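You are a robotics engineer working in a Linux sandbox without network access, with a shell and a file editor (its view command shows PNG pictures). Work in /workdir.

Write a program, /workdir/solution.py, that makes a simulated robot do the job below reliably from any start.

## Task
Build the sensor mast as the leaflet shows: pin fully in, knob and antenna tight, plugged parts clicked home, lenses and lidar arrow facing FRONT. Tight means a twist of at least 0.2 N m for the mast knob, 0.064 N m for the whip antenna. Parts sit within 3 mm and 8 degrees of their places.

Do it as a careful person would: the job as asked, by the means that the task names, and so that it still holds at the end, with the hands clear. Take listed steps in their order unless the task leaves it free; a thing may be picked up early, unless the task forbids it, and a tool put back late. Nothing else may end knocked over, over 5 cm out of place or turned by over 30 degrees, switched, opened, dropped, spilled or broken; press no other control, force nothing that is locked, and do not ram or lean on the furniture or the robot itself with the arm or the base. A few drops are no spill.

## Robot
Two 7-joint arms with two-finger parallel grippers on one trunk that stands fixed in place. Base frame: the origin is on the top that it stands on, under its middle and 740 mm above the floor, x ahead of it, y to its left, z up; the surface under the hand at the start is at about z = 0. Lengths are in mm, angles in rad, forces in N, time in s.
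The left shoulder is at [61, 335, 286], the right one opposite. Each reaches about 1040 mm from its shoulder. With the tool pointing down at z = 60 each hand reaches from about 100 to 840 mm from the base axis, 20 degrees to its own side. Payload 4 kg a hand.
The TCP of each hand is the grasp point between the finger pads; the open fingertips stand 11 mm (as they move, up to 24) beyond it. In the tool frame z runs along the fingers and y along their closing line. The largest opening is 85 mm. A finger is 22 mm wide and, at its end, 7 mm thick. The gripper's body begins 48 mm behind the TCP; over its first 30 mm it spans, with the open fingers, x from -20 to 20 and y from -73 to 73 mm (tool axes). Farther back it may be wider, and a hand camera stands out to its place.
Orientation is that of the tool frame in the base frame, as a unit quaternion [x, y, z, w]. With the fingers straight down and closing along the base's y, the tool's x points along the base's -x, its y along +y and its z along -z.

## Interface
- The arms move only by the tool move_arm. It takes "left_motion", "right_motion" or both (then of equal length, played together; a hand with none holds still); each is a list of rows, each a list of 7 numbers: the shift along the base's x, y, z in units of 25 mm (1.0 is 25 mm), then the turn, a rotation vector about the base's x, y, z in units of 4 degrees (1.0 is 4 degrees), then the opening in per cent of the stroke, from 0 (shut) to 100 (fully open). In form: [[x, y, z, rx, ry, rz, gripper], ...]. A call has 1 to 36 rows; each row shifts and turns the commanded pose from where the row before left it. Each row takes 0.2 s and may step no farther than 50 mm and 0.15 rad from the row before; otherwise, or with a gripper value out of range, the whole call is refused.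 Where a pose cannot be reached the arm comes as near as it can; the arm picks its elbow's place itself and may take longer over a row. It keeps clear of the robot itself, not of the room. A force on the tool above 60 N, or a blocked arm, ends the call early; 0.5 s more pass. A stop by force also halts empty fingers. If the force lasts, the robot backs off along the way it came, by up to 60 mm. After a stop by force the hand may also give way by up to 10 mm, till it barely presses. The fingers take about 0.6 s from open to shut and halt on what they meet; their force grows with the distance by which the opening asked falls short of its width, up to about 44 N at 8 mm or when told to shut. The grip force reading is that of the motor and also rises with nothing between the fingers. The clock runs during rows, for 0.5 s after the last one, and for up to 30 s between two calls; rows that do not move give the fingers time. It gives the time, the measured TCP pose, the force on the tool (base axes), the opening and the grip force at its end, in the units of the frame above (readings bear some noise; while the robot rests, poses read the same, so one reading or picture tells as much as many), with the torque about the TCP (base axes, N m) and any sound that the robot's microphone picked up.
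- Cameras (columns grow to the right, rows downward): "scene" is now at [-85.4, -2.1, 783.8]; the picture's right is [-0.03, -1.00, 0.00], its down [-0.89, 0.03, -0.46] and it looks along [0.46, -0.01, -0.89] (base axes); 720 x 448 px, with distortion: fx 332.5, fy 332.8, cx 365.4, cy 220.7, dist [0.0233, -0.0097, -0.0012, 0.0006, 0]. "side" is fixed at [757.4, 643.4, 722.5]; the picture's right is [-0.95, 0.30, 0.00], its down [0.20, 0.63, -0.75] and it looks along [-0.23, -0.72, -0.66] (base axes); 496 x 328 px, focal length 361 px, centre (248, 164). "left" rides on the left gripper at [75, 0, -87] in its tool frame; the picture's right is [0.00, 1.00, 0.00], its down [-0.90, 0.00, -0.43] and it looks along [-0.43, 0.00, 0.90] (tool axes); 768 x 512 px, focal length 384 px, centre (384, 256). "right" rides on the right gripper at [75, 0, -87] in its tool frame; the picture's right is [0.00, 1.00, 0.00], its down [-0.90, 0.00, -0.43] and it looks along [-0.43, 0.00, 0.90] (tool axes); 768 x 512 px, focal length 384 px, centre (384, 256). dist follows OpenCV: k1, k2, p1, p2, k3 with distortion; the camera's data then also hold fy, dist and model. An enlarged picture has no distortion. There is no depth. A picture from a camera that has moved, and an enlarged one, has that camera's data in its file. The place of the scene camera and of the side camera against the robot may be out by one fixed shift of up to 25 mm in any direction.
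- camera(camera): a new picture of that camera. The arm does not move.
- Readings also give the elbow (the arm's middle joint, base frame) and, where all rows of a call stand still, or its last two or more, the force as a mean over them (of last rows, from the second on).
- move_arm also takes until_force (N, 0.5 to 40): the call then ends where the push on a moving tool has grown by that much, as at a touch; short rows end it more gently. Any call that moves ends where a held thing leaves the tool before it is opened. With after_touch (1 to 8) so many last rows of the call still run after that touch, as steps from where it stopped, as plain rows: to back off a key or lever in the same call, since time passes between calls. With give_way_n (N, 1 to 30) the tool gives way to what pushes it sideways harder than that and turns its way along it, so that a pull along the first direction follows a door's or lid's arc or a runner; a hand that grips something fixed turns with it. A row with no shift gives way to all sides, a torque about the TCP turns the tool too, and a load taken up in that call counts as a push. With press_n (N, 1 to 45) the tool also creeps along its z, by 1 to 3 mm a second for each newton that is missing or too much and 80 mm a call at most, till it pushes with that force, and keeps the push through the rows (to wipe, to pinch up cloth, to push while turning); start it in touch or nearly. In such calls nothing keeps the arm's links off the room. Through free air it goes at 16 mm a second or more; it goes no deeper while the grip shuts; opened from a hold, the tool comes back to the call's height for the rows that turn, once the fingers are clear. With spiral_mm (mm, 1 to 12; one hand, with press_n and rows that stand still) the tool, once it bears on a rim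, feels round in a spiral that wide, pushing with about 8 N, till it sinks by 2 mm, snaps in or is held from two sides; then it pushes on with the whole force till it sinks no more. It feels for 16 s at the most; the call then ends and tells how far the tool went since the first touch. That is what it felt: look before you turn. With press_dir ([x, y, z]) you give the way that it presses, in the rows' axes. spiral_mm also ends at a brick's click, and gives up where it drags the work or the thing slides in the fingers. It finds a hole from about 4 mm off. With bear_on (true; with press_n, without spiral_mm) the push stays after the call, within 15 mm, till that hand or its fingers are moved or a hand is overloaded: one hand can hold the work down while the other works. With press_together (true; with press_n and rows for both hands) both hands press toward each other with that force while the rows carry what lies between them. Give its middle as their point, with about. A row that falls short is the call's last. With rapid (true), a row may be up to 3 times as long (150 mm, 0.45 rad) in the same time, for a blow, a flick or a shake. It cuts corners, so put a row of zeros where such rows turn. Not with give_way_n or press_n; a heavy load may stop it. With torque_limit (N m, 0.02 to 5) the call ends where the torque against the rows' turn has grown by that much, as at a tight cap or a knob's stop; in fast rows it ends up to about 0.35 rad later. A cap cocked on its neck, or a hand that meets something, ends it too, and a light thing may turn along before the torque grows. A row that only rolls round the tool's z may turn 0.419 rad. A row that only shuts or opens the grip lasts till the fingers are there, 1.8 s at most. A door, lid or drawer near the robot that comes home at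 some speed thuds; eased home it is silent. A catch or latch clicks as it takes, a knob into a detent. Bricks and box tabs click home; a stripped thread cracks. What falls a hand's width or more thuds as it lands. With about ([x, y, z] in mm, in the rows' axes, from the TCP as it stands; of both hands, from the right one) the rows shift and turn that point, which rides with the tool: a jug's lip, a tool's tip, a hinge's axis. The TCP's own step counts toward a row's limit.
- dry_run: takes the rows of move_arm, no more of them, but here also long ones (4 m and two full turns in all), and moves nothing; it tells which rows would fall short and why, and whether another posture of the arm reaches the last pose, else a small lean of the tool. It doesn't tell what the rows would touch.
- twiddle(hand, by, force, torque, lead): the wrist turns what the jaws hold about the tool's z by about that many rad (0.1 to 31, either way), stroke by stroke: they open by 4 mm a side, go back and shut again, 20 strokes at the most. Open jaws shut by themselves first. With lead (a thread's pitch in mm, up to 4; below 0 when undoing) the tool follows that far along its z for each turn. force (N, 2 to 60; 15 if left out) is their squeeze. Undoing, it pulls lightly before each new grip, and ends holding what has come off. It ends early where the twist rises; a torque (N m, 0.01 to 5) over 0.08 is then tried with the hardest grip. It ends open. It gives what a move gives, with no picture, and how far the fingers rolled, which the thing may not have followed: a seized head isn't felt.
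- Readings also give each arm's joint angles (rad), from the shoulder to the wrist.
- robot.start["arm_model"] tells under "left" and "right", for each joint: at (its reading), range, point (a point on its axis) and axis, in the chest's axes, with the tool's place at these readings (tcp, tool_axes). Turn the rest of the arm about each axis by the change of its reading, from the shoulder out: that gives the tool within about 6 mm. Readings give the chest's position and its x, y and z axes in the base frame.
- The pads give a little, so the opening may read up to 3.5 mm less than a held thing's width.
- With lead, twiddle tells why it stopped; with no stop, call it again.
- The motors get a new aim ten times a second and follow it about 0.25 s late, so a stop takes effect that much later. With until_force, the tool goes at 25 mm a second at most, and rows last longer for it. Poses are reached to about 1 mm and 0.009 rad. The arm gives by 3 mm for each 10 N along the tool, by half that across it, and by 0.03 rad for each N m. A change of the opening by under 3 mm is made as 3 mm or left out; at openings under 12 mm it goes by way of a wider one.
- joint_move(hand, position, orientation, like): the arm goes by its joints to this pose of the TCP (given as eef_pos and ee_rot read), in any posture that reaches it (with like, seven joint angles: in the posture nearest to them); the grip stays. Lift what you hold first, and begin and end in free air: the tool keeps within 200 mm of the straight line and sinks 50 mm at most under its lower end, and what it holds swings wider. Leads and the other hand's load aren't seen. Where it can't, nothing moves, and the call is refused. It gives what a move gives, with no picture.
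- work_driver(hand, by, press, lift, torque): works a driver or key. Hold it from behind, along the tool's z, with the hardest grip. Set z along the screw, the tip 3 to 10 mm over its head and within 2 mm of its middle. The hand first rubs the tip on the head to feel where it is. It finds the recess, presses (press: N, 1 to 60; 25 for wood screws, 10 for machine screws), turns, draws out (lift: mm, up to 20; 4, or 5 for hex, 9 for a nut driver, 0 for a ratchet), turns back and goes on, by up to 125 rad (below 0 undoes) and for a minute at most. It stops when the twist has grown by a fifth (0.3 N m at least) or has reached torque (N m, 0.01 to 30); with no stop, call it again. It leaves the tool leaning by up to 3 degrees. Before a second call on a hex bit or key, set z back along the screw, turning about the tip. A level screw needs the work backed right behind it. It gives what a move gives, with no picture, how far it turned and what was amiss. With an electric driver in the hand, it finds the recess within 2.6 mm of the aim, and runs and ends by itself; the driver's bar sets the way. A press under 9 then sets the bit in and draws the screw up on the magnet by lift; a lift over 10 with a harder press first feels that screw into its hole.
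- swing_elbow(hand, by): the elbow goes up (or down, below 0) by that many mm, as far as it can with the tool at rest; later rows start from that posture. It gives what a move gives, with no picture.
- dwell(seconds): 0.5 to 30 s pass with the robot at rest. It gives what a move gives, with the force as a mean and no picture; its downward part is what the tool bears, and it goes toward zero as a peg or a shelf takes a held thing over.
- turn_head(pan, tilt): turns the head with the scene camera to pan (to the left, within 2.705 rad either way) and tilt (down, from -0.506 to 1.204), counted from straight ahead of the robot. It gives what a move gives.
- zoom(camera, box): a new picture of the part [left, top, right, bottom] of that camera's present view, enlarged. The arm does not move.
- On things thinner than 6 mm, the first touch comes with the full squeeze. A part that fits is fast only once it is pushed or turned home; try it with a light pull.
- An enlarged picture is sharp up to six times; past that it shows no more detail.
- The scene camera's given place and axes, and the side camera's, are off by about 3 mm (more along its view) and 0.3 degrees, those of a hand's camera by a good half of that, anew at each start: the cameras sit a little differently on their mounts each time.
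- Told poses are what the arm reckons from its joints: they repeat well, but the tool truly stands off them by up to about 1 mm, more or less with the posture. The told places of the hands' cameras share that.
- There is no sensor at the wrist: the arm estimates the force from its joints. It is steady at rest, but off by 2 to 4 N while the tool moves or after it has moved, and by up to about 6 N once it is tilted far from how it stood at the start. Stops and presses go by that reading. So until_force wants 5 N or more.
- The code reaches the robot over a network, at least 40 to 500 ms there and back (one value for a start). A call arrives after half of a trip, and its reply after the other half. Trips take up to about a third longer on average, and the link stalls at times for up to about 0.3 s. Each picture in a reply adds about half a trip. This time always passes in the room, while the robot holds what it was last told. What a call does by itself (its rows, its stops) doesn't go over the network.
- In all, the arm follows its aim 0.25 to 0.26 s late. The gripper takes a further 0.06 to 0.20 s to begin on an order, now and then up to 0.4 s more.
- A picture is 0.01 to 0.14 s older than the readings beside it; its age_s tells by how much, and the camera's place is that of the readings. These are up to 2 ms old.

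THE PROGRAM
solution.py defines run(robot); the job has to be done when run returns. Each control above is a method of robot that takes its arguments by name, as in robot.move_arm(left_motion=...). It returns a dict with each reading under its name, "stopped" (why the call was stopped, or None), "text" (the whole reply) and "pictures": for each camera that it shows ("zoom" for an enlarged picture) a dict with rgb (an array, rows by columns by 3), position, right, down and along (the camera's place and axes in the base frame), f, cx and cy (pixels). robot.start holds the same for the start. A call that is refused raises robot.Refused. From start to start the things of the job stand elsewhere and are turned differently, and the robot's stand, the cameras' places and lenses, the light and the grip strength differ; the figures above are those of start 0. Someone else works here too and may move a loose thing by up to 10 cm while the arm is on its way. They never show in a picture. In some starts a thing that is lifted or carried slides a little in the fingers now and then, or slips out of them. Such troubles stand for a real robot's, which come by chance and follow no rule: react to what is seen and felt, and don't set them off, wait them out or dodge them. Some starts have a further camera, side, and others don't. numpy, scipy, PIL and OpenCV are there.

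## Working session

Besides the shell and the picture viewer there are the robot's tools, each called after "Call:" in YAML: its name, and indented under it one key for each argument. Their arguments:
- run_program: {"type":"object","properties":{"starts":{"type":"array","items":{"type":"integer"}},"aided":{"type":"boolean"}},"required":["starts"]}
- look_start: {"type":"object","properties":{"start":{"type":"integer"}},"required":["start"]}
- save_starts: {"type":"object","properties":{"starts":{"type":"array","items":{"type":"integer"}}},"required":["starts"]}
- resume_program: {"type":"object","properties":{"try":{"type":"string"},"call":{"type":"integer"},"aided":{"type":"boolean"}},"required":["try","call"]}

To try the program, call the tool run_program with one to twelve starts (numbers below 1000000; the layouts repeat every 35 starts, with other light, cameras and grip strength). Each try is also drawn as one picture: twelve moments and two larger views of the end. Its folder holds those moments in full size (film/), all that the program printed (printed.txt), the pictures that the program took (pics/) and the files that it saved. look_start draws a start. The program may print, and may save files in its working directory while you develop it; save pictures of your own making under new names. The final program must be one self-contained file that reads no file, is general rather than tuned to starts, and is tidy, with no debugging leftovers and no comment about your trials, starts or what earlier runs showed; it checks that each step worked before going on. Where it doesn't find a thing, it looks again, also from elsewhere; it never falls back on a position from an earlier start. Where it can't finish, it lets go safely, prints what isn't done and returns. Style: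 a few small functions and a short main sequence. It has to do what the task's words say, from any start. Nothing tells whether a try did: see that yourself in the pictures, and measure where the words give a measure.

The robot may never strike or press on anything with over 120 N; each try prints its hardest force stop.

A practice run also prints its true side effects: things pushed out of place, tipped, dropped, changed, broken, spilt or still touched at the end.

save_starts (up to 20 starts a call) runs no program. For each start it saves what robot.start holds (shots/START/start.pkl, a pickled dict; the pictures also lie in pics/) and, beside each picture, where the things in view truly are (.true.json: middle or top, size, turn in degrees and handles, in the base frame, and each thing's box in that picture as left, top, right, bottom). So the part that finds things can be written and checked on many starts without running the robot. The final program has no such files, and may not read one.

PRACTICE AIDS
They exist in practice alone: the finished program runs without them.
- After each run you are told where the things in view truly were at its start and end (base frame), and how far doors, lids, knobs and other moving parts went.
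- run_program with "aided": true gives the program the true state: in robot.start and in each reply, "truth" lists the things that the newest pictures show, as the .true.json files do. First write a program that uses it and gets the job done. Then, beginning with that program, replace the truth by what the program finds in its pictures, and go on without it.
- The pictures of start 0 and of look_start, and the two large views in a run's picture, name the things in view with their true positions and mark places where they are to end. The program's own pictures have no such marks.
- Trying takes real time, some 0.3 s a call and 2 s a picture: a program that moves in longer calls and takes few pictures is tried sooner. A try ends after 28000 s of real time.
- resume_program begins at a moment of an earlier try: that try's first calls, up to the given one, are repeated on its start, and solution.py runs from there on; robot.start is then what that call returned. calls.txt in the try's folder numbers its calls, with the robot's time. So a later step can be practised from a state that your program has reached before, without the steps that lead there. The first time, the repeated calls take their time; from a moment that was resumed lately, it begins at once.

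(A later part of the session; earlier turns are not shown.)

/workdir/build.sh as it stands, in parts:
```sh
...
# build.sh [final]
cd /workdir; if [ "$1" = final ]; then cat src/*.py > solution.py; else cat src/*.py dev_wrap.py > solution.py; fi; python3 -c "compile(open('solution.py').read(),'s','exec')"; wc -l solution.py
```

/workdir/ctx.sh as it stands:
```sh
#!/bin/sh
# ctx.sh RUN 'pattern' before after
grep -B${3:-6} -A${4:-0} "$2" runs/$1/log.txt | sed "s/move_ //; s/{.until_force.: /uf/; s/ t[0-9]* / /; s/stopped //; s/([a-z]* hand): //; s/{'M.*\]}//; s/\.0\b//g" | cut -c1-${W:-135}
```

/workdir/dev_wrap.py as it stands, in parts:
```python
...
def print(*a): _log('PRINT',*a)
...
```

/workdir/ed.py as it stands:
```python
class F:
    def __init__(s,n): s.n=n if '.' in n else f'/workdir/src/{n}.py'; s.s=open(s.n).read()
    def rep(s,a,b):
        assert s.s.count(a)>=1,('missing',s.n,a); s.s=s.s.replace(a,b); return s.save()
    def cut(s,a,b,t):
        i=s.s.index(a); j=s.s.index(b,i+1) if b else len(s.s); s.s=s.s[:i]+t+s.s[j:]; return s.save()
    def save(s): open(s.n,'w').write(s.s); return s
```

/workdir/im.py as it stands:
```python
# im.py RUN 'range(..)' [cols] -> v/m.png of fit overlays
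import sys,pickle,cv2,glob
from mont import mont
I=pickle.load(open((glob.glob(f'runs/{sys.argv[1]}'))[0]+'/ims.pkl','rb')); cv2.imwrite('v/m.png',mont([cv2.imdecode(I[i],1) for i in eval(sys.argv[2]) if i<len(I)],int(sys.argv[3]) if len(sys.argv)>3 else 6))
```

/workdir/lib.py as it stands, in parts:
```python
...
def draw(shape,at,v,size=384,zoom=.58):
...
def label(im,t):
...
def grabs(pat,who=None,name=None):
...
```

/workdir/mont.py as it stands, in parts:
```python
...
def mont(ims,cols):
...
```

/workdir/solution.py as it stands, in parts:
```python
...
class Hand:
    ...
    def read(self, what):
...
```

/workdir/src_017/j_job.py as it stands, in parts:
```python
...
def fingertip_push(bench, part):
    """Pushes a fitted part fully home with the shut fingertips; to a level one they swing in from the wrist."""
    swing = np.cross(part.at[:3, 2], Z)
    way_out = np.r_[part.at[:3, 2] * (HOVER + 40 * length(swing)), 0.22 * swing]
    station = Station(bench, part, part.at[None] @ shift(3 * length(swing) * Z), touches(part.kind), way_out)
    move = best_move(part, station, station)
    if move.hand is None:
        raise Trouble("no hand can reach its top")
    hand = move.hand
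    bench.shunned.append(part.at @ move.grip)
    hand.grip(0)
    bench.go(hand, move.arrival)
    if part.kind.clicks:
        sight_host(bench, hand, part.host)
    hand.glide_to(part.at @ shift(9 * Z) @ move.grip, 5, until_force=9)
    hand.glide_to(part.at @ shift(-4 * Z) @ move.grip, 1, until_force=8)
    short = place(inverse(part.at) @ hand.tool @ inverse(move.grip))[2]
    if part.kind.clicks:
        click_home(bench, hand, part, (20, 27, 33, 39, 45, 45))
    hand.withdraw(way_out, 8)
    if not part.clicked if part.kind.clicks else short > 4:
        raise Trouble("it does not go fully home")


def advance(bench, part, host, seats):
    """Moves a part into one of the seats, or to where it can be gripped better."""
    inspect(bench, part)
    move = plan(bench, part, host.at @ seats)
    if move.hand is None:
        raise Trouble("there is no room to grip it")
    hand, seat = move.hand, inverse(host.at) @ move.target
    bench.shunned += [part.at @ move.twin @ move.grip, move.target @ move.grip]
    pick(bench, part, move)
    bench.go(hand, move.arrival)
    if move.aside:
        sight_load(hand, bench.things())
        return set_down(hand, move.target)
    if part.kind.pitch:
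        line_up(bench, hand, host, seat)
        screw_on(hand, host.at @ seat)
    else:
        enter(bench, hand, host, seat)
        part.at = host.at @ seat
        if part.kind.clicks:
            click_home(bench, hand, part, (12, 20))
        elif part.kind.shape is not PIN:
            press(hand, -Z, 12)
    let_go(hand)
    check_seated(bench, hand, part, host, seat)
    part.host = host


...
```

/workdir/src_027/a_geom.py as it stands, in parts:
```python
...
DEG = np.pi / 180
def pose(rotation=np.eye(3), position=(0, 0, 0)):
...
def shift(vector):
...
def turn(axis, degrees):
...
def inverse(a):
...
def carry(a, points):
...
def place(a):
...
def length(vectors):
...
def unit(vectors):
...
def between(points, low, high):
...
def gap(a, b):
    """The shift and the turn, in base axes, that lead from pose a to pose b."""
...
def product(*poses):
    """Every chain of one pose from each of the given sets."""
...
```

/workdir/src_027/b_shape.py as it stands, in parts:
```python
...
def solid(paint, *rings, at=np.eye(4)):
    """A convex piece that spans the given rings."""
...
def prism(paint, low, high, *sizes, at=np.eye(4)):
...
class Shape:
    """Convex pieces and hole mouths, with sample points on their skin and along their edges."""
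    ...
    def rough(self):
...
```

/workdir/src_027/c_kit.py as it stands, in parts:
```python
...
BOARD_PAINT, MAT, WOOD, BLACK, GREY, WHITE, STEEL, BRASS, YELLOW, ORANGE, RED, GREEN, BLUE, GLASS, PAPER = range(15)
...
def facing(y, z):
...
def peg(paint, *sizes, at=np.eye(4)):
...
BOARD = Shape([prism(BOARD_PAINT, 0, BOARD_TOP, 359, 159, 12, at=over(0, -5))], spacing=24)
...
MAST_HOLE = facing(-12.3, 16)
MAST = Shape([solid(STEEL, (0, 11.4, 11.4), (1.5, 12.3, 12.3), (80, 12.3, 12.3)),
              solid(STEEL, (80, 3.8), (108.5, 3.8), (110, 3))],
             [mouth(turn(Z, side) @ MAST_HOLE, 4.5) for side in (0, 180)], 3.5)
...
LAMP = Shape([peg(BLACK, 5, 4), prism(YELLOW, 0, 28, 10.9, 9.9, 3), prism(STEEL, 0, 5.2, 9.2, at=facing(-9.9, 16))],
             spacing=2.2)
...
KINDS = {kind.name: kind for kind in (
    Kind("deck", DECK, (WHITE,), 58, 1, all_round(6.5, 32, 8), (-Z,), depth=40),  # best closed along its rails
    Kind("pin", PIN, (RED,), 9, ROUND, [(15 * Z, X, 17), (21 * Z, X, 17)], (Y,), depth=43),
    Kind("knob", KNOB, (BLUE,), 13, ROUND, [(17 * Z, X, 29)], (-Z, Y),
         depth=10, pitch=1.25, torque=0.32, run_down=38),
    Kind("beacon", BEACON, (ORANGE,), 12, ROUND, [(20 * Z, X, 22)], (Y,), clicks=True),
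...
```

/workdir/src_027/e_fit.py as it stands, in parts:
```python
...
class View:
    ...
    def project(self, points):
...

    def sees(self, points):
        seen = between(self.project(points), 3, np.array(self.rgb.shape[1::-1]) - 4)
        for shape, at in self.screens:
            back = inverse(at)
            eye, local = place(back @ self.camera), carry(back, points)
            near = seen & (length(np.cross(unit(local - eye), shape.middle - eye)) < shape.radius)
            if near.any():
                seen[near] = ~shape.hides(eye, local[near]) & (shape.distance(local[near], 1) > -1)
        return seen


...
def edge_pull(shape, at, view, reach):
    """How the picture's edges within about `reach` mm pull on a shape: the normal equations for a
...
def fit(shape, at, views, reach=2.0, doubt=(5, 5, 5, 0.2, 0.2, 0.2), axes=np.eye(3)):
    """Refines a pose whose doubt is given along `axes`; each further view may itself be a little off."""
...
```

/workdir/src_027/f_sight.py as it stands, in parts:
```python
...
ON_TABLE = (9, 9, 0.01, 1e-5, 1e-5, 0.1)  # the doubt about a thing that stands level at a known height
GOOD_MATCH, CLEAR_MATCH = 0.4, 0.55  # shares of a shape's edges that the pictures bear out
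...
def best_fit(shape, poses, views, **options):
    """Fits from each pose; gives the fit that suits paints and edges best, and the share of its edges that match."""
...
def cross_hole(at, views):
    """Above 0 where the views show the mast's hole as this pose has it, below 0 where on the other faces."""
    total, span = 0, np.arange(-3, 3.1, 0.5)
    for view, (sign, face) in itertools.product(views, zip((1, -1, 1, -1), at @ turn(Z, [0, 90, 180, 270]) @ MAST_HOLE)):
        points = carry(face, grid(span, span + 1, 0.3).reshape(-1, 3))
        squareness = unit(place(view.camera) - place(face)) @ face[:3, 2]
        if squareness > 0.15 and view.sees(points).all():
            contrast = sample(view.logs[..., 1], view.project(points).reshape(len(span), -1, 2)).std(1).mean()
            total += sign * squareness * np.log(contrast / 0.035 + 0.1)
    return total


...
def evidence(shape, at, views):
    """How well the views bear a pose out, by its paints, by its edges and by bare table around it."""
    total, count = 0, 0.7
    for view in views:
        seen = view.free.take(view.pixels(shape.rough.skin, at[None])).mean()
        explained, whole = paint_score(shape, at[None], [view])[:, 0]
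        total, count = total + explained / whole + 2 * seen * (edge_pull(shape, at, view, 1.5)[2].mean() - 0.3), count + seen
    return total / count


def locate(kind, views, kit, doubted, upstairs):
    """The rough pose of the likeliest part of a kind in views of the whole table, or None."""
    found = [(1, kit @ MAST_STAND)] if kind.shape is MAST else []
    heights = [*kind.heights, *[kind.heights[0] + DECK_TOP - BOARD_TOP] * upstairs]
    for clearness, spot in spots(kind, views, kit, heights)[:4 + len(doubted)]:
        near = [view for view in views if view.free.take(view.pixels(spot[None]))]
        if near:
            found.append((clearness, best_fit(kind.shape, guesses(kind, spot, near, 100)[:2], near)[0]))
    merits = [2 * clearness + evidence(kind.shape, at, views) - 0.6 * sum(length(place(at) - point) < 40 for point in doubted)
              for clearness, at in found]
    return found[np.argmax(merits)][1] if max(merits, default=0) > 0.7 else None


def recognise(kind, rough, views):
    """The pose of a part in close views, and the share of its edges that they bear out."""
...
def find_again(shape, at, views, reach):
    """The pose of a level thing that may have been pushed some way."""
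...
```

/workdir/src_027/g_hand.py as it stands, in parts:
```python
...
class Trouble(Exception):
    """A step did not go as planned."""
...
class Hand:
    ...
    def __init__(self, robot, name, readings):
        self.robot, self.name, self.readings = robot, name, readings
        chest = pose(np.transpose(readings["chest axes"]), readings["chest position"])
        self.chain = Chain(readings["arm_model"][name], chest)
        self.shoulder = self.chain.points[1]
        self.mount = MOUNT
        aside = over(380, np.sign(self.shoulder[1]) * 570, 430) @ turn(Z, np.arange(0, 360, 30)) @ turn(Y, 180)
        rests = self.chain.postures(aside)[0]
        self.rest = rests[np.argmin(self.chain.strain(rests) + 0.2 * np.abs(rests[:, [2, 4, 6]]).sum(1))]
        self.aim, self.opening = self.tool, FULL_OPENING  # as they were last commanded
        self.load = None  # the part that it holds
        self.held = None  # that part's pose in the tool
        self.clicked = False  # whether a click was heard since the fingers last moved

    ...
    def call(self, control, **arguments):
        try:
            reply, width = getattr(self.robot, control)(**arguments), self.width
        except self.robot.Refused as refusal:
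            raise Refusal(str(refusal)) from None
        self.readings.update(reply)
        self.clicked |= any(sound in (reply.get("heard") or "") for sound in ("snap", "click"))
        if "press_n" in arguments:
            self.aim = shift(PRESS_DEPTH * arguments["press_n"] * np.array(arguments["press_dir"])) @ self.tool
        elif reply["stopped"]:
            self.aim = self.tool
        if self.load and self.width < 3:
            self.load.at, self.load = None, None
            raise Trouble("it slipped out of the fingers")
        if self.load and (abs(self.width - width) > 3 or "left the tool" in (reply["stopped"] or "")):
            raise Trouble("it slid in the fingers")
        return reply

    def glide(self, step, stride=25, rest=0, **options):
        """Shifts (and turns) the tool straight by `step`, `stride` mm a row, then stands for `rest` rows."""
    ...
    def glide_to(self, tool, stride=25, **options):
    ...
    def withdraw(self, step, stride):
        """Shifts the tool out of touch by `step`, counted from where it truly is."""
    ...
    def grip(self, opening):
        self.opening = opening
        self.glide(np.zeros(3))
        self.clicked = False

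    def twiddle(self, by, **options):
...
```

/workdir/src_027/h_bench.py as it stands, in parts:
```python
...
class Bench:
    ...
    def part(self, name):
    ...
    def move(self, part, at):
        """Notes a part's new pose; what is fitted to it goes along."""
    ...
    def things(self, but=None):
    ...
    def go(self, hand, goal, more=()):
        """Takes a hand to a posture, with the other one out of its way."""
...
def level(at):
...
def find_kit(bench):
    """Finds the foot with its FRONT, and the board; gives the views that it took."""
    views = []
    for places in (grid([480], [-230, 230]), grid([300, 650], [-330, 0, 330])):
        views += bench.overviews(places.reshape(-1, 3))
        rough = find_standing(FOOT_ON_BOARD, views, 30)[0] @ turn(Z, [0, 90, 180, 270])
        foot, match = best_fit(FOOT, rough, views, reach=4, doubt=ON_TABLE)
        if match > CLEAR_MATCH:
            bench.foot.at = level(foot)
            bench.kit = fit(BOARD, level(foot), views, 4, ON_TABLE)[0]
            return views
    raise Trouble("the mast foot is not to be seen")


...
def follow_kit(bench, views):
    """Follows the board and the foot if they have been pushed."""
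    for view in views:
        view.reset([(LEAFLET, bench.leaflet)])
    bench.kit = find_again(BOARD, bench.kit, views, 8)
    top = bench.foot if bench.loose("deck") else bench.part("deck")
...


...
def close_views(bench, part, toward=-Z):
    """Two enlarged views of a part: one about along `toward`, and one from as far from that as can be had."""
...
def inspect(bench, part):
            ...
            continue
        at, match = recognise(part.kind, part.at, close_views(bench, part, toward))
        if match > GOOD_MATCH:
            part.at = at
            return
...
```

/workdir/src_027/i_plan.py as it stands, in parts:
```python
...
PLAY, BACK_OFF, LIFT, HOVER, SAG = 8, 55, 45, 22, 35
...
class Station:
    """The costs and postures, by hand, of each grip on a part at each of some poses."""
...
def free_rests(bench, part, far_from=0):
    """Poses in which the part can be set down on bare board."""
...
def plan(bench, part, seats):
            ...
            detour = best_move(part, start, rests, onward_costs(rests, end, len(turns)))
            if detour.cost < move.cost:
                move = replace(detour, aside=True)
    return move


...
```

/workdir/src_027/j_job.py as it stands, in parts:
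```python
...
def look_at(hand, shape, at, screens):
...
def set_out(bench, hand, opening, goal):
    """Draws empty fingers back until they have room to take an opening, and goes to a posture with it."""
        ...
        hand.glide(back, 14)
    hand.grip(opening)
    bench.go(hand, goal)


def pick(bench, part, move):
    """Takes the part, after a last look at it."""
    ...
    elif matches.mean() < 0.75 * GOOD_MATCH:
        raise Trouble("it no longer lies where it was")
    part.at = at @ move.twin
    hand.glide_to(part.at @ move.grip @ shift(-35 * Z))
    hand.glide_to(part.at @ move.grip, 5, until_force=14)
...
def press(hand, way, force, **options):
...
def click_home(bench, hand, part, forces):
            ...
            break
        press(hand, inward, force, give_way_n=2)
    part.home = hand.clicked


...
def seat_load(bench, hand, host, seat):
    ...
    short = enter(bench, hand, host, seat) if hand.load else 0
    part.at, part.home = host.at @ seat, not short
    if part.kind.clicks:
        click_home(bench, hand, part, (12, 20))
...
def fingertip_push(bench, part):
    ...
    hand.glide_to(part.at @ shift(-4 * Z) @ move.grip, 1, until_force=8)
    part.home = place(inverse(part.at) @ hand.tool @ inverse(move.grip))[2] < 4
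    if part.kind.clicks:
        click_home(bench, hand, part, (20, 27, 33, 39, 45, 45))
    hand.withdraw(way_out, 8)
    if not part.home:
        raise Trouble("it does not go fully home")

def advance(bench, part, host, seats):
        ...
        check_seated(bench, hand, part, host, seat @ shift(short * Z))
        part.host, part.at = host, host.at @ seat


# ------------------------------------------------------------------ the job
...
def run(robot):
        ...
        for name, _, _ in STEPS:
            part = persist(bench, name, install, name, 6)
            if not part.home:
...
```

```bash
cd /workdir && export OMP_NUM_THREADS=1; python - <<'EOF'
from ed import F
F('g_hand').rep('''        self.glide(np.zeros(3))
        self.clicked = False
''','''        self.glide(np.zeros(3))
''').rep("whether a click was heard since the fingers last moved","whether a click was heard since it set out for its present part")\
 .rep('''        if self.load and (abs(self.width - width) > 3 or "left the tool" in (reply["stopped"] or "")):
''','''        slid = abs(self.width - width) > 3 or "left the tool" in (reply["stopped"] or "")
        if self.load and slid and not self.clicked:
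''')
F('j_job').rep('''    hand.grip(opening)
    bench.go(hand, goal)
''','''    hand.grip(opening)
    bench.go(hand, goal)
    hand.clicked = False
''').rep('''        press(hand, inward, force, give_way_n=2)
    part.home = hand.clicked
''','''        press(hand, inward, force, give_way_n=2)
''').rep('''    part.at, part.home = host.at @ seat, not short
''','''    part.at = host.at @ seat
''').rep('''        part.host, part.at = host, host.at @ seat
''','''        part.host, part.at = host, host.at @ seat
        part.home = hand.clicked if part.kind.clicks else not short
''').rep('''    part.home = place(inverse(part.at) @ hand.tool @ inverse(move.grip))[2] < 4
''','''    short = place(inverse(part.at) @ hand.tool @ inverse(move.grip))[2]
''').rep('''    hand.withdraw(way_out, 8)
''','''    hand.withdraw(way_out, 8)
    part.home = hand.clicked if part.kind.clicks else short < 4
''')
F('h_bench').rep("bench.kit = fit(BOARD, level(foot), views, 4, ON_TABLE)[0]","bench.kit = level(fit(BOARD, level(foot), views, 4, ON_TABLE)[0])").rep("bench.kit = find_again(BOARD, bench.kit, views, 8)","bench.kit = level(find_again(BOARD, bench.kit, views, 8))")
F('i_plan').rep("            if detour.cost < move.cost:\n","            if detour.cost + len(bench.shunned) / 4 < move.cost:  # each further detour has to gain more\n")
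EOF
cat g1.out g2.out; cat > t32.py <<'EOF'
from lib import *
G=[r for r in grabs('02[2-7]_*','sight_load','lamp')]; print(len(G)); out=[]
for r in G:
    v=r['views'][0]; eye=place(inverse(r['at'])@v.camera)-LAMP.middle; r['eye']=unit(eye)
    at,m=fit(LAMP,r['out'],[v],1.5,(3,3,3,.03,.03,.03)); r['far']=length(place(inverse(at)@v.camera)-LAMP.middle)-length(eye); r['free']=at; r['m']=m.mean()
pickle.dump(G,open('lampg.pkl','wb')) if 0 else 0
G.sort(key=lambda r:-r['far']); print(np.array([r['far'] for r in G]).round(1))
for r in G[:16:2]: out.append(label(draw(LAMP,r['out'],r['views'][0],380),f"{r['run']} {r['far']:.1f} {r['eye'].round(1)}"))
cv2.imwrite('v/m.png',mont(out,4))
EOF
python t32.py
```

```text
/workdir/runs/023_start57 424 424
/workdir/runs/023_start64 428 428
/workdir/runs/023_start65 462 462
/workdir/runs/026_start75 493 493
/workdir/runs/027_start87 510 510
72
[ 3.4  3.3  3.3  3.1  2.4  2.2  2.1  2.1  2.1  2.1  1.9  1.9  1.9  1.9  1.8  1.7  1.7  1.6  1.6  1.5  1.5  1.5  1.4  1.4  1.4  1.3  1.3  1.3  1.3  1.2  1.2  1.1  1.1  1.1  1.1  1.   1.   1.   1.
  0.9  0.9  0.9  0.8  0.8  0.8  0.7  0.7  0.7  0.6  0.6  0.5  0.5  0.5  0.4  0.4  0.3  0.3  0.3  0.3  0.3  0.2  0.2  0.1  0.1 -0.1 -0.2 -0.2 -0.4 -0.4 -0.4 -0.4 -1.1]
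```

View /workdir/v/m.png

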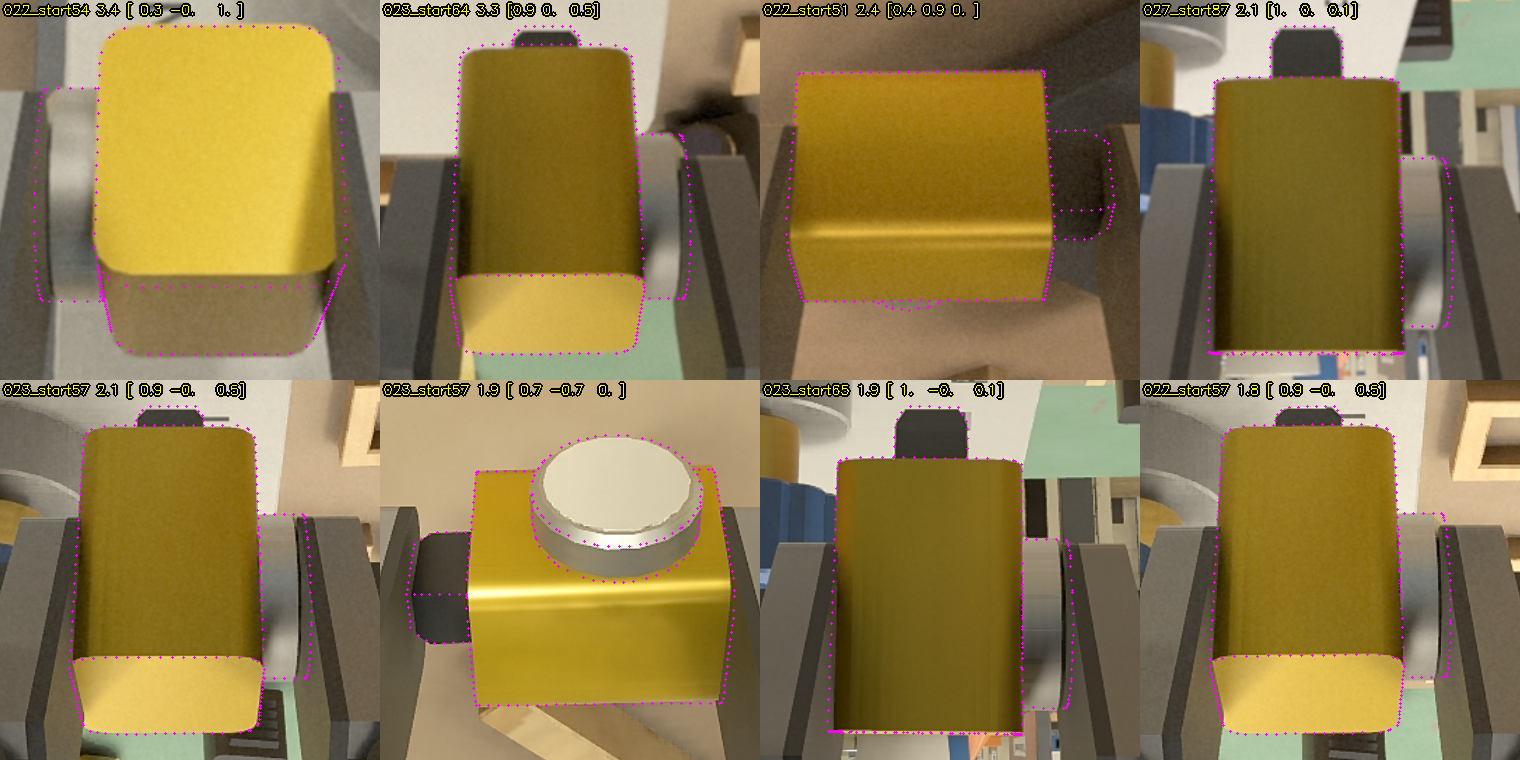

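```bash
cd /workdir && export OMP_NUM_THREADS=1; cat > t33.py <<'EOF'
from lib import *
G=[r for r in grabs('02[2-7]_*','sight_load','lamp')]; print(len(G))
def model(hx=10.9,hy=9.9,h=28,rad=3,a=4,r=9,b=5,r2=8,zc=16):
    return Shape([peg(BLACK, 5, 4), prism(YELLOW, 0, h, hx, hy, rad), solid(STEEL, (0, r),(a,r),(b,r2), at=facing(-hy, zc))],spacing=2.2)
def test(name,S,full=False):
    o=[]
    for r in G:
        v,tool,at0=r['views'][0],r['tool'],r['at']; held=inverse(tool)@at0
        sight, fall = tool @ turn(Y, [-36, np.arctan2(-tool[2, 0], -tool[2, 2]) / DEG])
        at,m=fit(S,at0,[v],1.5,(2, 0.5, 0.1, 0.005, 0.01, 0.02), sight[:3, :3])
        fr,m2=fit(S,at,[v],1.5,(3,3,3,.03,.03,.03)); far=length(place(inverse(fr)@v.camera)-S.middle)-length(place(inverse(at)@v.camera)-S.middle)
        o.append((m.mean(),m2.mean(),far))
        if full:
            swings = tool @ shift(10 * Z) @ turn(Y, [0, -6, 6, -13, 13]) @ shift(-10 * Z) @ held
            slid, match = best_fit(S, product(shift(np.outer(np.arange(0, 25, 4), fall[:3, 2])), swings), [v], reach=1.5, doubt=(0.1, 0.5, 2, 0.01, 0.06, 0.03), axes=fall[:3, :3])
            if match>1.15*m.mean(): d=gap(at,slid); print('   ',r['run'],r['call'],f'{m.mean():.2f} {match:.2f}',d[:3]@fall[:3,:3],d[3:]@fall[:3,:3]/DEG,'up',at[2,2].round(1))
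    o=np.array(o); print(name,np.round(o.mean(0),3).tolist(),'far pct',np.percentile(o[:,2],[5,50,95]),flush=True)
if __name__=='__main__':
    for a in sys.argv[1:]: test(a,LAMP if a=='old' else eval(f'model({a.strip("!")})'),'!' in a)
EOF
(python t33.py old '' a=4.2,r2=8.2 a=3.8,r2=7.9 rad=3.5 > o1.txt & python t33.py hx=10.8,hy=9.8 h=27.8 hx=11,hy=10,rad=3.5 r=8.85,r2=7.9 rad=4 > o2.txt; wait); cat o1.txt o2.txt
```

```text
78
old [0.681, 0.743, 0.993] far pct [-0.36  0.95  2.4 ]
 [0.71, 0.751, 0.585] far pct [-0.71  0.57  2.01]
a=4.2,r2=8.2 [0.71, 0.757, 0.811] far pct [-0.48  0.76  2.16]
a=3.8,r2=7.9 [0.686, 0.724, 0.459] far pct [-0.99  0.46  1.93]
rad=3.5 [0.708, 0.744, 0.229] far pct [-1.41  0.17  1.82]
78
hx=10.8,hy=9.8 [0.715, 0.752, -0.123] far pct [-1.7  -0.2   1.42]
h=27.8 [0.717, 0.748, 0.246] far pct [-0.98  0.22  1.6 ]
hx=11,hy=10,rad=3.5 [0.687, 0.736, 0.913] far pct [-0.54  0.83  2.5 ]
r=8.85,r2=7.9 [0.698, 0.741, 0.601] far pct [-0.64  0.57  2.01]
rad=4 [0.689, 0.724, -0.131] far pct [-2.13 -0.08  1.46]
```

```bash
cd /workdir && export OMP_NUM_THREADS=1; (python t33.py a=4.3,r2=8.2,b=5.2,hx=10.8,hy=9.8,r=9.1 a=4.3,r2=8.2,b=5.2,hx=10.8,hy=9.8,r=9.1,h=27.85  a=4.3,r2=8.1,b=5.3,hx=10.85,hy=9.8,r=9.05,h=27.9,rad=3.3 a=4.5,r2=8.2,b=5.4,hx=10.8,hy=9.8,r=9.1,h=27.9 > o1.txt & python t33.py 'a=4.3,r2=8.2,b=5.2,hx=10.8,hy=9.8,r=9.1,h=27.9!' > o2.txt; wait); cat o1.txt o2.txt
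```

```text
78
a=4.3,r2=8.2,b=5.2,hx=10.8,hy=9.8,r=9.1 [0.729, 0.76, 0.186] far pct [-1.26  0.16  1.6 ]
a=4.3,r2=8.2,b=5.2,hx=10.8,hy=9.8,r=9.1,h=27.85 [0.735, 0.765, -0.112] far pct [-1.63 -0.1   1.23]
a=4.3,r2=8.1,b=5.3,hx=10.85,hy=9.8,r=9.05,h=27.9,rad=3.3 [0.728, 0.759, -0.126] far pct [-1.66  0.01  1.21]
a=4.5,r2=8.2,b=5.4,hx=10.8,hy=9.8,r=9.1,h=27.9 [0.725, 0.759, 0.144] far pct [-1.34  0.21  1.38]
78
    022_start54 414 0.62 0.72 [0.2  0.04 2.14] [-0.31 -1.14  0.45] up 1.0
    023_start56 343 0.62 0.74 [ 0.36  0.09 -0.49] [-0.21  1.61  0.34] up 1.0
    023_start64 335 0.63 0.79 [-3.03  0.13  1.31] [-0.   -0.64 -0.13] up 1.0
    027_start78 344 0.41 0.79 [-2.72  0.    5.1 ] [-0.43 -2.17  0.02] up 1.0
a=4.3,r2=8.2,b=5.2,hx=10.8,hy=9.8,r=9.1,h=27.9! [0.731, 0.763, -0.006] far pct [-1.5   0.01  1.56]
```

```bash
cd /workdir && export OMP_NUM_THREADS=1; python - <<'EOF'
from ed import F
F('c_kit').cut("LAMP = Shape(","CAMERA = Shape(",'''LAMP = Shape([peg(BLACK, 5, 4), prism(YELLOW, 0, 27.9, 10.8, 9.8, 3),
              solid(STEEL, (0, 9.1), (4.3, 9.1), (5.2, 8.2), at=facing(-9.8, 16))], spacing=2.2)
''')
EOF
cat t21.py; cat > t34.py <<'EOF'
from lib import *
S={}
for r in grabs('02[2-7]_*','sight_load'):
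    sh=KINDS[r['name']].shape; v=r['views'][0]; at=r['out']
    fr,m2=fit(sh,at,[v],1.5,(3,3,3,.03,.03,.03)); S.setdefault(r['name'],[]).append((length(place(inverse(fr)@v.camera)-sh.middle)-length(place(inverse(at)@v.camera)-sh.middle),m2.mean()))
for k,v in S.items(): print(k,len(v),np.percentile(v,[5,50,95],axis=0).T.round(2).tolist())
EOF
python t34.py; W=140 ./ctx.sh 027_start86 'mast: it no longer' 9 0 | grep -v joint; python tr.py 027_start86 66 135 "square mast"
```

```text
# t21.py GLOB : recognise() on recorded inspections against the recorded result and truth
from lib import *
def err(r,at):
    sh=KINDS[r['name']].shape; T=[t for t in r['truth'] if NAMES.get(t['name'])==r['name']]
    if not T: return '-'
    mid=place(at@shift(sh.middle)); t=min(T,key=lambda t:length(mid-t['centre']))
    return f"{(mid-t['centre']).round()} tilt {np.arccos(np.clip(at[2,2],-1,1))/DEG:.0f}/{t['tilt']}"
O={}
for r in grabs(sys.argv[1],'inspect'):
    k=KINDS[r['name']]; V=r['views']; at,m=recognise(k,r['at'],V)
    links=[np.c_[np.eye(6),np.kron(own[1:],np.eye(6,3))] for own in np.eye(2)]
    u=adjust(k.shape,at,V,links,np.r_[5,5,5,.2,.2,.2,.4,.4,.4],2)[0]; O.setdefault(r['run'],[]).append(length(u[6:]))
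    d=np.array([gap(r['out']@shift(k.shape.middle),a@shift(k.shape.middle)) for a in at@k.turns]); d=d[np.argmin(length(d[:,3:]))]
    if length(d[:3])>1.5 or length(d[3:])>(.15 if k.twins>4 else .07) or m<.56: print(r['run'],r['call'],r['name'],f'm {m:.2f} d {length(d[:3]):.1f} {length(d[3:])/DEG:.0f}','old',err(r,r['out']),'new',err(r,at),flush=True)
for a,b in O.items(): print(a,np.percentile(b,[50,100]).round(1))
mast 22 [[-0.9, 0.53, 2.37], [0.64, 0.68, 0.81]]
pin 23 [[-0.73, 0.45, 1.57], [0.62, 0.68, 0.73]]
deck 22 [[0.01, 0.18, 0.47], [0.69, 0.75, 0.78]]
knob 25 [[0.05, 1.09, 2.1], [0.65, 0.7, 0.73]]
antenna 22 [[-1.42, -0.7, 1.42], [0.64, 0.68, 0.75]]
lidar 22 [[-0.19, 0.24, 0.73], [0.65, 0.78, 0.86]]
beacon 36 [[-1.67, 0.51, 2.07], [0.69, 0.77, 0.83]]
receiver 25 [[-0.46, 0.39, 3.22], [0.71, 0.76, 0.83]]
lamp 78 [[-1.55, -0.04, 1.39], [0.67, 0.78, 0.82]]
camera 51 [[-0.18, 0.53, 1.66], [0.65, 0.73, 0.78]]
   fit38 settle mast m0.42 n204 d [0 -0 0] [0 0 0] mid [569.4 194.5 65.6] tilt [19]
   fit40 inspect mast m0.42 n1 d [-83.5 -92.7 1.1] [-12.4 18.3 -112] mid [569.4 194.5 65.6] tilt [19]
PLAN mast cost 0.6 left  w 25 tilts 9 10 tip [0 -2 55] cpu 1.1
  #86 l [0 0 0]  p [612.7 246.1 222.6] F [-1 1 -0] w 32.7  
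   fit42 pick mast m0.09 n193 d [3.8 -2.6 -0] [0.1 0.2 -0.1] mid [573.4 191.7 65.6] tilt [19]
PRINT mast: it no longer lies where it was
--
STOCK 10 deck[739 118 30] pin[381 291 27] knob[637 231 21] beacon[-76 107 8] receiver[187 75 22] lamp[810 261 23] lamp[206 143 24] lidar[326
   fit55 settle mast m0.53 n230 d [-0.1 -0.2 -0.3] [0 0 0] mid [653.4 183.3 56.9] tilt [38]
   fit57 inspect mast m0.53 n1 d [3.5 -142.5 1.2] [-25.9 -51.5 -165.5] mid [653.4 183.3 56.9] tilt [38]
PLAN mast cost 1.4 left  w 25 tilts 34 10 tip [2 0 55] cpu 1
  #117 l [0 0 0]  p [652.8 356.6 219] F [-1 -2 -1] w 32.7  
   fit59 pick mast m0.08 n190 d [-3.1 -0.7 0] [0.2 -0.1 0.3] mid [650.1 182.5 57.1] tilt [38]
PRINT mast: it no longer lies where it was
66 zoom mast [596, 202, 24] y165 t90 
70 move_arm mast [596, 202, 69] y165 t90 
71 joint_move mast [552, 169, 39] y157 t90 
```

```bash
cd /workdir && export OMP_NUM_THREADS=1; grep -E "STOCK|inspect mast|PRINT" runs/027_start86/log.txt | head -24 | sed 's/STOCK \([0-9]*\).*\(mast[^]]*\]\|mast NONE\).*/STOCK \1 \2/' | cut -c1-130; L=$(grep "inspect mast" runs/027_start86/log.txt | sed 's/ *fit\([0-9]*\).*/\1,\1+1,/' | tail -n +3 | tr -d '\n'); python im.py 027_start86 "[$L]" 6
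```

```text
STOCK 4 mast[635 294 67]
   fit12 inspect mast m0.75 n1 d [-0.2 1.1 -0.9] [0.0 -0.0 -179.8] mid [635.2 295.2 66.1] tilt [0]
PRINT mast: it slipped out of the fingers
STOCK 4 mast[636 295 68]
STOCK 10 mast[597 203 23]
   fit29 inspect mast m0.68 n1 d [-1.1 -0.4 0.1] [-47.4 -172.2 -0.7] mid [596.3 202.3 23.2] tilt [90]
PRINT mast: it slipped out of the fingers
STOCK 4 mast[637 294 67]
   fit40 inspect mast m0.42 n1 d [-83.5 -92.7 1.1] [-12.4 18.3 -112.0] mid [569.4 194.5 65.6] tilt [19]
PRINT mast: it no longer lies where it was
STOCK 4 mast[636 295 68]
STOCK 10 mast[636 295 68]
   fit57 inspect mast m0.53 n1 d [3.5 -142.5 1.2] [-25.9 -51.5 -165.5] mid [653.4 183.3 56.9] tilt [38]
PRINT mast: it no longer lies where it was
STOCK 4 mast[637 294 67]
   fit68 inspect mast m0.27 n1 d [18.0 -144.4 6.1] [-38.8 -20.2 -89.4] mid [666.6 182.8 60.9] tilt [39]
STOCK 4 mast[552 168 42]
   fit78 inspect mast m0.64 n1 d [0.3 1.5 -4.0] [-71.6 -164.0 0.1] mid [552.3 169.5 37.7] tilt [90]
PRINT deck: it slipped out of the fingers
STOCK 4 knob[637 230 21] beacon NONE receiver[186 74 19] lamp[206 143 22] lamp[812 261 23] lidar[326 114 33] camera[895 275 31] ca
STOCK 10 knob[636 230 21] beacon[-76 107 8] receiver[187 74 21] lamp[206 143 22] lamp[810 261 21] lidar[326 114 33] camera[147 258
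PRINT camera: it slipped out of the fingers
STOCK 4 camera[708 200 54]
PRINT The sensor mast is built.
```

View /workdir/v/m.png

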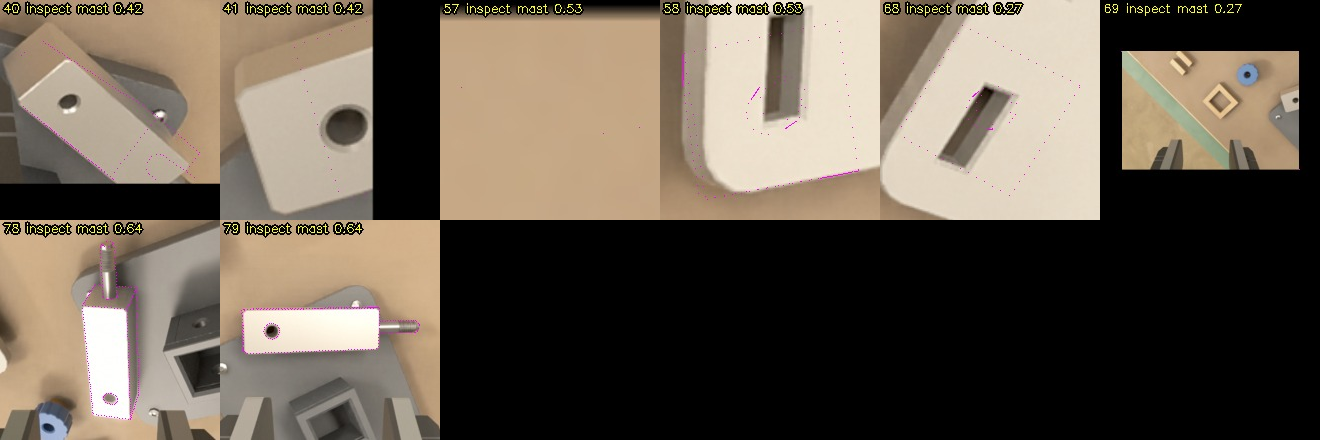

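```bash
cd /workdir && export OMP_NUM_THREADS=1; python - <<'EOF'
from ed import F
F('f_sight').rep("if kind.shape is MAST else []","if kind.shape is MAST and not doubted else []")
F('e_fit').rep('''    def sees(self, points):
        seen = between(self.project(points), 3, np.array(self.rgb.shape[1::-1]) - 4)
''','''    def frames(self, points):
        return between(self.project(points), 3, np.array(self.rgb.shape[1::-1]) - 4)

    def sees(self, points):
        seen = self.frames(points)
''')
F('h_bench').rep('''        at, match = recognise(part.kind, part.at, close_views(bench, part, toward))
        if match > GOOD_MATCH:
''','''        views = close_views(bench, part, toward)
        at, match = recognise(part.kind, part.at, views)
        if match > GOOD_MATCH and all(view.frames(carry(at, part.kind.shape.skin)).mean() > 0.6 for view in views):
''')
F('j_job').rep('''        raise Trouble("it no longer lies where it was")''','''        bench.doubted[part.kind.name].append(place(part.at))
        raise Trouble("it no longer lies where it was")''').rep("install, name, 6)","install, name, 10)")
EOF
python - <<'EOF'
from lib import *
o=[(min(v.frames(carry(r['out'],KINDS[r['name']].shape.skin)).mean() for v in r['views']),r['run'],r['call'],r['name']) for r in grabs('02[2-7]_*','inspect')]
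print(len(o),[(round(float(a),2),*b) for a,*b in sorted(o)[:8]])
EOF
(python t21.py '023_start[56]*' > o1.txt & python t21.py '02[67]_*' > o2.txt; wait); cat o1.txt o2.txt | cut -c1-150
```

```text
362 [(0.0, '022_start63', 465, 'camera'), (0.0, '023_start56', 57, 'mast'), (0.25, '022_start51', 182, 'beacon'), (0.32, '022_start56', 424, 'camera'), (0.91, '023_start49', 325, 'lamp'), (0.99, '022_start59', 186, 'mast'), (1.0, '022_start50', 28, 'mast'), (1.0, '022_start50', 52, 'pin')]
023_start56 57 mast m 0.00 d 0.0 0 old [  81. -170.   16.] tilt 6/0 new [  81. -170.   16.] tilt 6/0
023_start56 [0.3 0.7]
023_start57 [0.6 1.2]
023_start64 [0.4 0.7]
023_start65 [0.6 1.1]
027_start78 445 lamp m 0.15 d 27.0 6 old [ 376. -180.  -81.] tilt 72/91 new [ 398. -197.  -83.] tilt 76/91
027_start78 475 lamp m 0.16 d 5.7 126 old [ 368. -144.  -89.] tilt 80/91 new [ 365. -139.  -86.] tilt 27/91
026_start75 [0.5 1.2]
027_start78 [0.6 1.2]
027_start87 [0.4 1.4]
```

```bash
cd /workdir && export OMP_NUM_THREADS=1; cat build.sh; ./build.sh final; awk 'length>120{print FILENAME":"FNR": "$0}' src/*.py; cat > chk2.py <<'EOF'
import ast,re,collections
s=open('solution.py').read(); t=ast.parse(s); W=collections.Counter(re.findall(r'\w+',re.sub(r'"""[\s\S]*?"""|#.*','',s)))
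for n in ast.walk(t):
    if isinstance(n,(ast.FunctionDef,ast.ClassDef)) and W[n.name]<2: print('unused',n.name)
    if isinstance(n,ast.Name) and isinstance(n.ctx,ast.Store) and W[n.id]<2: print('unused',n.id)
    if isinstance(n,ast.Attribute) and isinstance(n.ctx,ast.Store) and W[n.attr]<2: print('unused',n.attr)
    if isinstance(n,ast.FunctionDef):
        st={x.id for x in ast.walk(n) if isinstance(x,ast.Name) and isinstance(x.ctx,ast.Store)}|{a.arg for a in n.args.args}; ld={x.id for x in ast.walk(n) if isinstance(x,ast.Name) and isinstance(x.ctx,ast.Load)}
        if st-ld-{'_','self'}: print(n.name,st-ld)
        if n.end_lineno-n.lineno>22: print('long',n.name,n.end_lineno-n.lineno)
EOF
python chk2.py; cat src/d_chain.py
```

```text
#!/bin/sh
# build.sh [final]
cd /workdir; if [ "$1" = final ]; then cat src/*.py > solution.py; else cat src/*.py dev_wrap.py > solution.py; fi; python3 -c "compile(open('solution.py').read(),'s','exec')"; wc -l solution.py
1798 solution.py
src/c_kit.py:37:                  *[(PAPER, ConvexHull([[x + side, y, z] for side in (-2, 2) for y, z in ((-90, 0), (90, 0), (20, 190))]))
src/c_kit.py:56: LIDAR = Shape([prism(GREY, 0, 15.2, 23.9), prism(BLACK, 15.2, 36, 22.4), solid(GREY, (36, 23.5), (40.6, 23.5), (42, 17)),
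src/e_fit.py:18:     GLASS: [(-0.25, -0.42, 4.1, 0.09, 0.18, 0.3), (-0.12, -0.1, 4.2, 0.09, 0.12, 0.35), (0.1, 0.07, 4.2, 0.07, 0.07, 0.3)],
src/e_fit.py:67:         return np.int32(np.clip(down / depth, 0, rows - 1)) * columns + np.int32(np.clip(across / depth, 0, columns - 1))
src/f_sight.py:65:     lean = pose(Rotation.align_vectors([up], [up * (np.repeat([length(up[:2]), abs(up[2])], [2, 1]) > 0.13)])[0].as_matrix())
src/f_sight.py:73:     for view, (sign, face) in itertools.product(views, zip((1, -1, 1, -1), at @ turn(Z, [0, 90, 180, 270]) @ MAST_HOLE)):
src/f_sight.py:113:         total, count = total + explained / whole + 2 * seen * (edge_pull(shape, at, view, 1.5)[2].mean() - 0.3), count + seen
src/f_sight.py:125:     merits = [2 * clearness + evidence(kind.shape, at, views) - 0.6 * sum(length(place(at) - point) < 40 for point in doubted)
src/j_job.py:91:     poses, hold = np.vstack([part.at[None], free_rests(bench, part)]), (inverse(held)[None], np.r_[hand.width], np.r_[0])
long edge_pull 25
long pick 25
# ------------------------------------------------------------------ arm kinematics

class Chain:
    """Forward and inverse kinematics of one arm, for many postures at once."""

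    SWIVELS = np.array([0, -0.35, 0.35, -0.75, 0.75])

    def __init__(self, model, chest):
        self.low, self.high = np.transpose(model["range"])
        self.points = carry(chest, np.array(model["point"]))
        self.axes = unit(np.array(model["axis"]) @ chest[:3, :3].T)
        self.tool = chest @ pose(Rotation.from_matrix(np.transpose(model["tool_axes"])).as_matrix(), model["tcp"])
        self.tool, self.points, self.axes = (a[0] for a in self.forward(-np.array([model["at"]])))
        self.signs = np.sign(self.axes.sum(axis=1))

    def forward(self, angles):
        """Tool poses, joint places and joint axes."""
        at = np.tile(np.eye(4), (len(angles), 1, 1))
        points, axes = [], []
        for point, axis, angle in zip(self.points, self.axes, angles.T):
            points.append(at[:, :3, :3] @ point + place(at))
            axes.append(at[:, :3, :3] @ axis)
            spin = Rotation.from_rotvec(np.outer(angle, axis)).as_matrix()
            at = at @ pose(spin, point - spin @ point)
        return at @ self.tool, np.stack(points, 1), np.stack(axes, 1)

    def solve(self, targets, angles, rounds=8):
        """The postures nearest to the given ones, and which of them reach their targets."""
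        scale = np.array([1, 1, 1, 300, 300, 300.0])
        for _ in range(rounds):
            tool, points, axes = self.forward(angles)
            miss = gap(tool, targets) * scale
            jac = np.concatenate([np.cross(axes, place(tool)[:, None] - points), axes], axis=2) * scale
            step = jac @ np.linalg.solve(np.swapaxes(jac, 1, 2) @ jac + 60 * np.eye(6), miss[..., None])
            angles = angles + np.clip(step[..., 0], -0.3, 0.3)
        return angles, (length(miss) < 1) & (self.slack(angles) > 0.06)

    def slack(self, angles):
        return np.minimum(angles - self.low, self.high - angles).min(axis=-1)

    def postures(self, targets):
        """Elbow-up postures for the targets, and the number of the target that each reaches."""
        shoulder, elbow, wrist = self.points[[1, 3, 5], 2]
        upper, fore = elbow - shoulder, wrist - elbow
        which, swivel, flip = (a.ravel() for a in np.meshgrid(range(len(targets)), self.SWIVELS, [0, 1]))
        goal = targets[which]
        reach = place(goal) - goal[:, :3, 2] * (self.tool[2, 3] - wrist) - [*self.points[0, :2], shoulder]
        span = np.clip(length(reach), 200, upper + fore - 2)
        bend = np.arccos((span ** 2 - upper ** 2 - fore ** 2) / (2 * upper * fore))
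        lean = np.arccos(unit(reach)[:, 2]) - np.arcsin(fore * np.sin(bend) / span)
        arm = (Rotation.from_rotvec(unit(reach) * swivel[:, None])
               * Rotation.from_euler("ZY", np.c_[np.arctan2(reach[:, 1], reach[:, 0]), lean]))
        hand = ((arm * Rotation.from_rotvec(np.outer(bend, Y))).inv()
                * Rotation.from_matrix(goal[:, :3, :3] @ self.tool[:3, :3].T))
        first, last = arm.as_euler("ZYZ"), hand.as_euler("ZYZ")
        for three, other in ((first, np.abs(first[:, 2]) > 2), (last, flip == 1)):
            three[other] = three[other] * [1, -1, 1] - np.pi * np.sign(three[other]) * [1, 0, 1]
        angles, good = self.solve(goal, np.c_[first, bend, last] * self.signs)
        return angles[good], which[good]

    def strain(self, angles):
        """How awkward postures are: near a joint's end, stretched, straight in the wrist, low in the elbow."""
        elbow = self.forward(angles)[1][:, 3, 2]
        return (4 * np.maximum(0, 0.45 - self.slack(angles)) + 2 * np.maximum(0, 0.75 - angles[:, 3])
                + 3 * np.maximum(0, 0.4 - np.abs(angles[:, 5])) + 0.3 * (angles[:, 5] < 0)
                + np.maximum(0, 620 - elbow) / 300)
```

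```bash
cd /workdir && export OMP_NUM_THREADS=1; python - <<'EOF'
from ed import F
F('c_kit').rep('''                 *[(PAPER, ConvexHull([[x + side, y, z] for side in (-2, 2) for y, z in ((-90, 0), (90, 0), (20, 190))]))
                   for x in (-110, 110)]], spacing=20)''','''                 *[(PAPER, ConvexHull([[x, y, z] for x in sides for y, z in ((-90, 0), (90, 0), (20, 190))]))
                   for sides in ((-112, -108), (108, 112))]], spacing=20)''').rep('''prism(BLACK, 15.2, 36, 22.4), solid(GREY, (36, 23.5), (40.6, 23.5), (42, 17)),
''','''prism(BLACK, 15.2, 36, 22.4),
               solid(GREY, (36, 23.5), (40.6, 23.5), (42, 17)),
''')
F('e_fit').rep("(-0.12, -0.1, 4.2, 0.09, 0.12, 0.35), (0.1,","(-0.12, -0.1, 4.2, 0.09, 0.12, 0.35),\n            (0.1,").rep('''        return np.int32(np.clip(down / depth, 0, rows - 1)) * columns + np.int32(np.clip(across / depth, 0, columns - 1))
''','''        row, column = np.clip(down / depth, 0, rows - 1), np.clip(across / depth, 0, columns - 1)
        return np.int32(row) * columns + np.int32(column)
''')
F('f_sight').rep('''    lean = pose(Rotation.align_vectors([up], [up * (np.repeat([length(up[:2]), abs(up[2])], [2, 1]) > 0.13)])[0].as_matrix())
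''','''    square = up * (np.repeat([length(up[:2]), abs(up[2])], [2, 1]) > 0.13)
    lean = pose(Rotation.align_vectors([up], [square])[0].as_matrix())
''').rep('''    total, span = 0, np.arange(-3, 3.1, 0.5)
    for view, (sign, face) in itertools.product(views, zip((1, -1, 1, -1), at @ turn(Z, [0, 90, 180, 270]) @ MAST_HOLE)):
''','''    total, span, faces = 0, np.arange(-3, 3.1, 0.5), at @ turn(Z, [0, 90, 180, 270]) @ MAST_HOLE
    for view, (sign, face) in itertools.product(views, zip((1, -1, 1, -1), faces)):
''').rep('''        total, count = total + explained / whole + 2 * seen * (edge_pull(shape, at, view, 1.5)[2].mean() - 0.3), count + seen
''','''        total += explained / whole + 2 * seen * (edge_pull(shape, at, view, 1.5)[2].mean() - 0.3)
        count += seen
''').rep('''    merits = [2 * clearness + evidence(kind.shape, at, views) - 0.6 * sum(length(place(at) - point) < 40 for point in doubted)
              for clearness, at in found]
''','''    merits = [2 * clearness + evidence(kind.shape, at, views)
              - 0.6 * sum(length(place(at) - point) < 40 for point in doubted) for clearness, at in found]
''').rep("by its paints, by its edges and by bare table around it.","by its paints and by its edges.")
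F('j_job').rep('''    poses, hold = np.vstack([part.at[None], free_rests(bench, part)]), (inverse(held)[None], np.r_[hand.width], np.r_[0])
    rests = Station(bench, part, poses, hold, (LIFT + SAG) * Z)
''','''    poses = np.vstack([part.at[None], free_rests(bench, part)])
    rests = Station(bench, part, poses, (inverse(held)[None], np.r_[hand.width], np.r_[0]), (LIFT + SAG) * Z)
''').cut('def pick(bench, part, move):','    hand.glide_to(part.at @ move.grip @ shift(-35 * Z))','''def last_look(bench, hand, part):
    """The pose of a part as the hand that is about to take it sees it."""
    shape = part.kind.shape
    view = look_at(hand, shape, part.at, bench.things(part))
    if view.sees(carry(part.at, shape.rough.skin)).mean() < 0.5:
        return part.at
    at, matches = fit(shape, part.at, [view], 2, (1.5, 1.5, 0.1, 0.005, 0.005, 0.02))
    if matches.mean() < 0.75 * GOOD_MATCH:
        bench.doubted[part.kind.name].append(place(part.at))
        raise Trouble("it no longer lies where it was")
    return at


def pick(bench, part, move):
    hand = move.hand
    set_out(bench, hand, move.width + PLAY, move.approach)
    part.at = last_look(bench, hand, part) @ move.twin
''')
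EOF
./build.sh final; awk 'length>120{print FILENAME":"FNR": "$0}' src/*.py; python chk2.py; ./build.sh; python -c "import solution"; rm -rf src_028; cp -r src src_028
```

```text
1808 solution.py
long edge_pull 25
1872 solution.py
```

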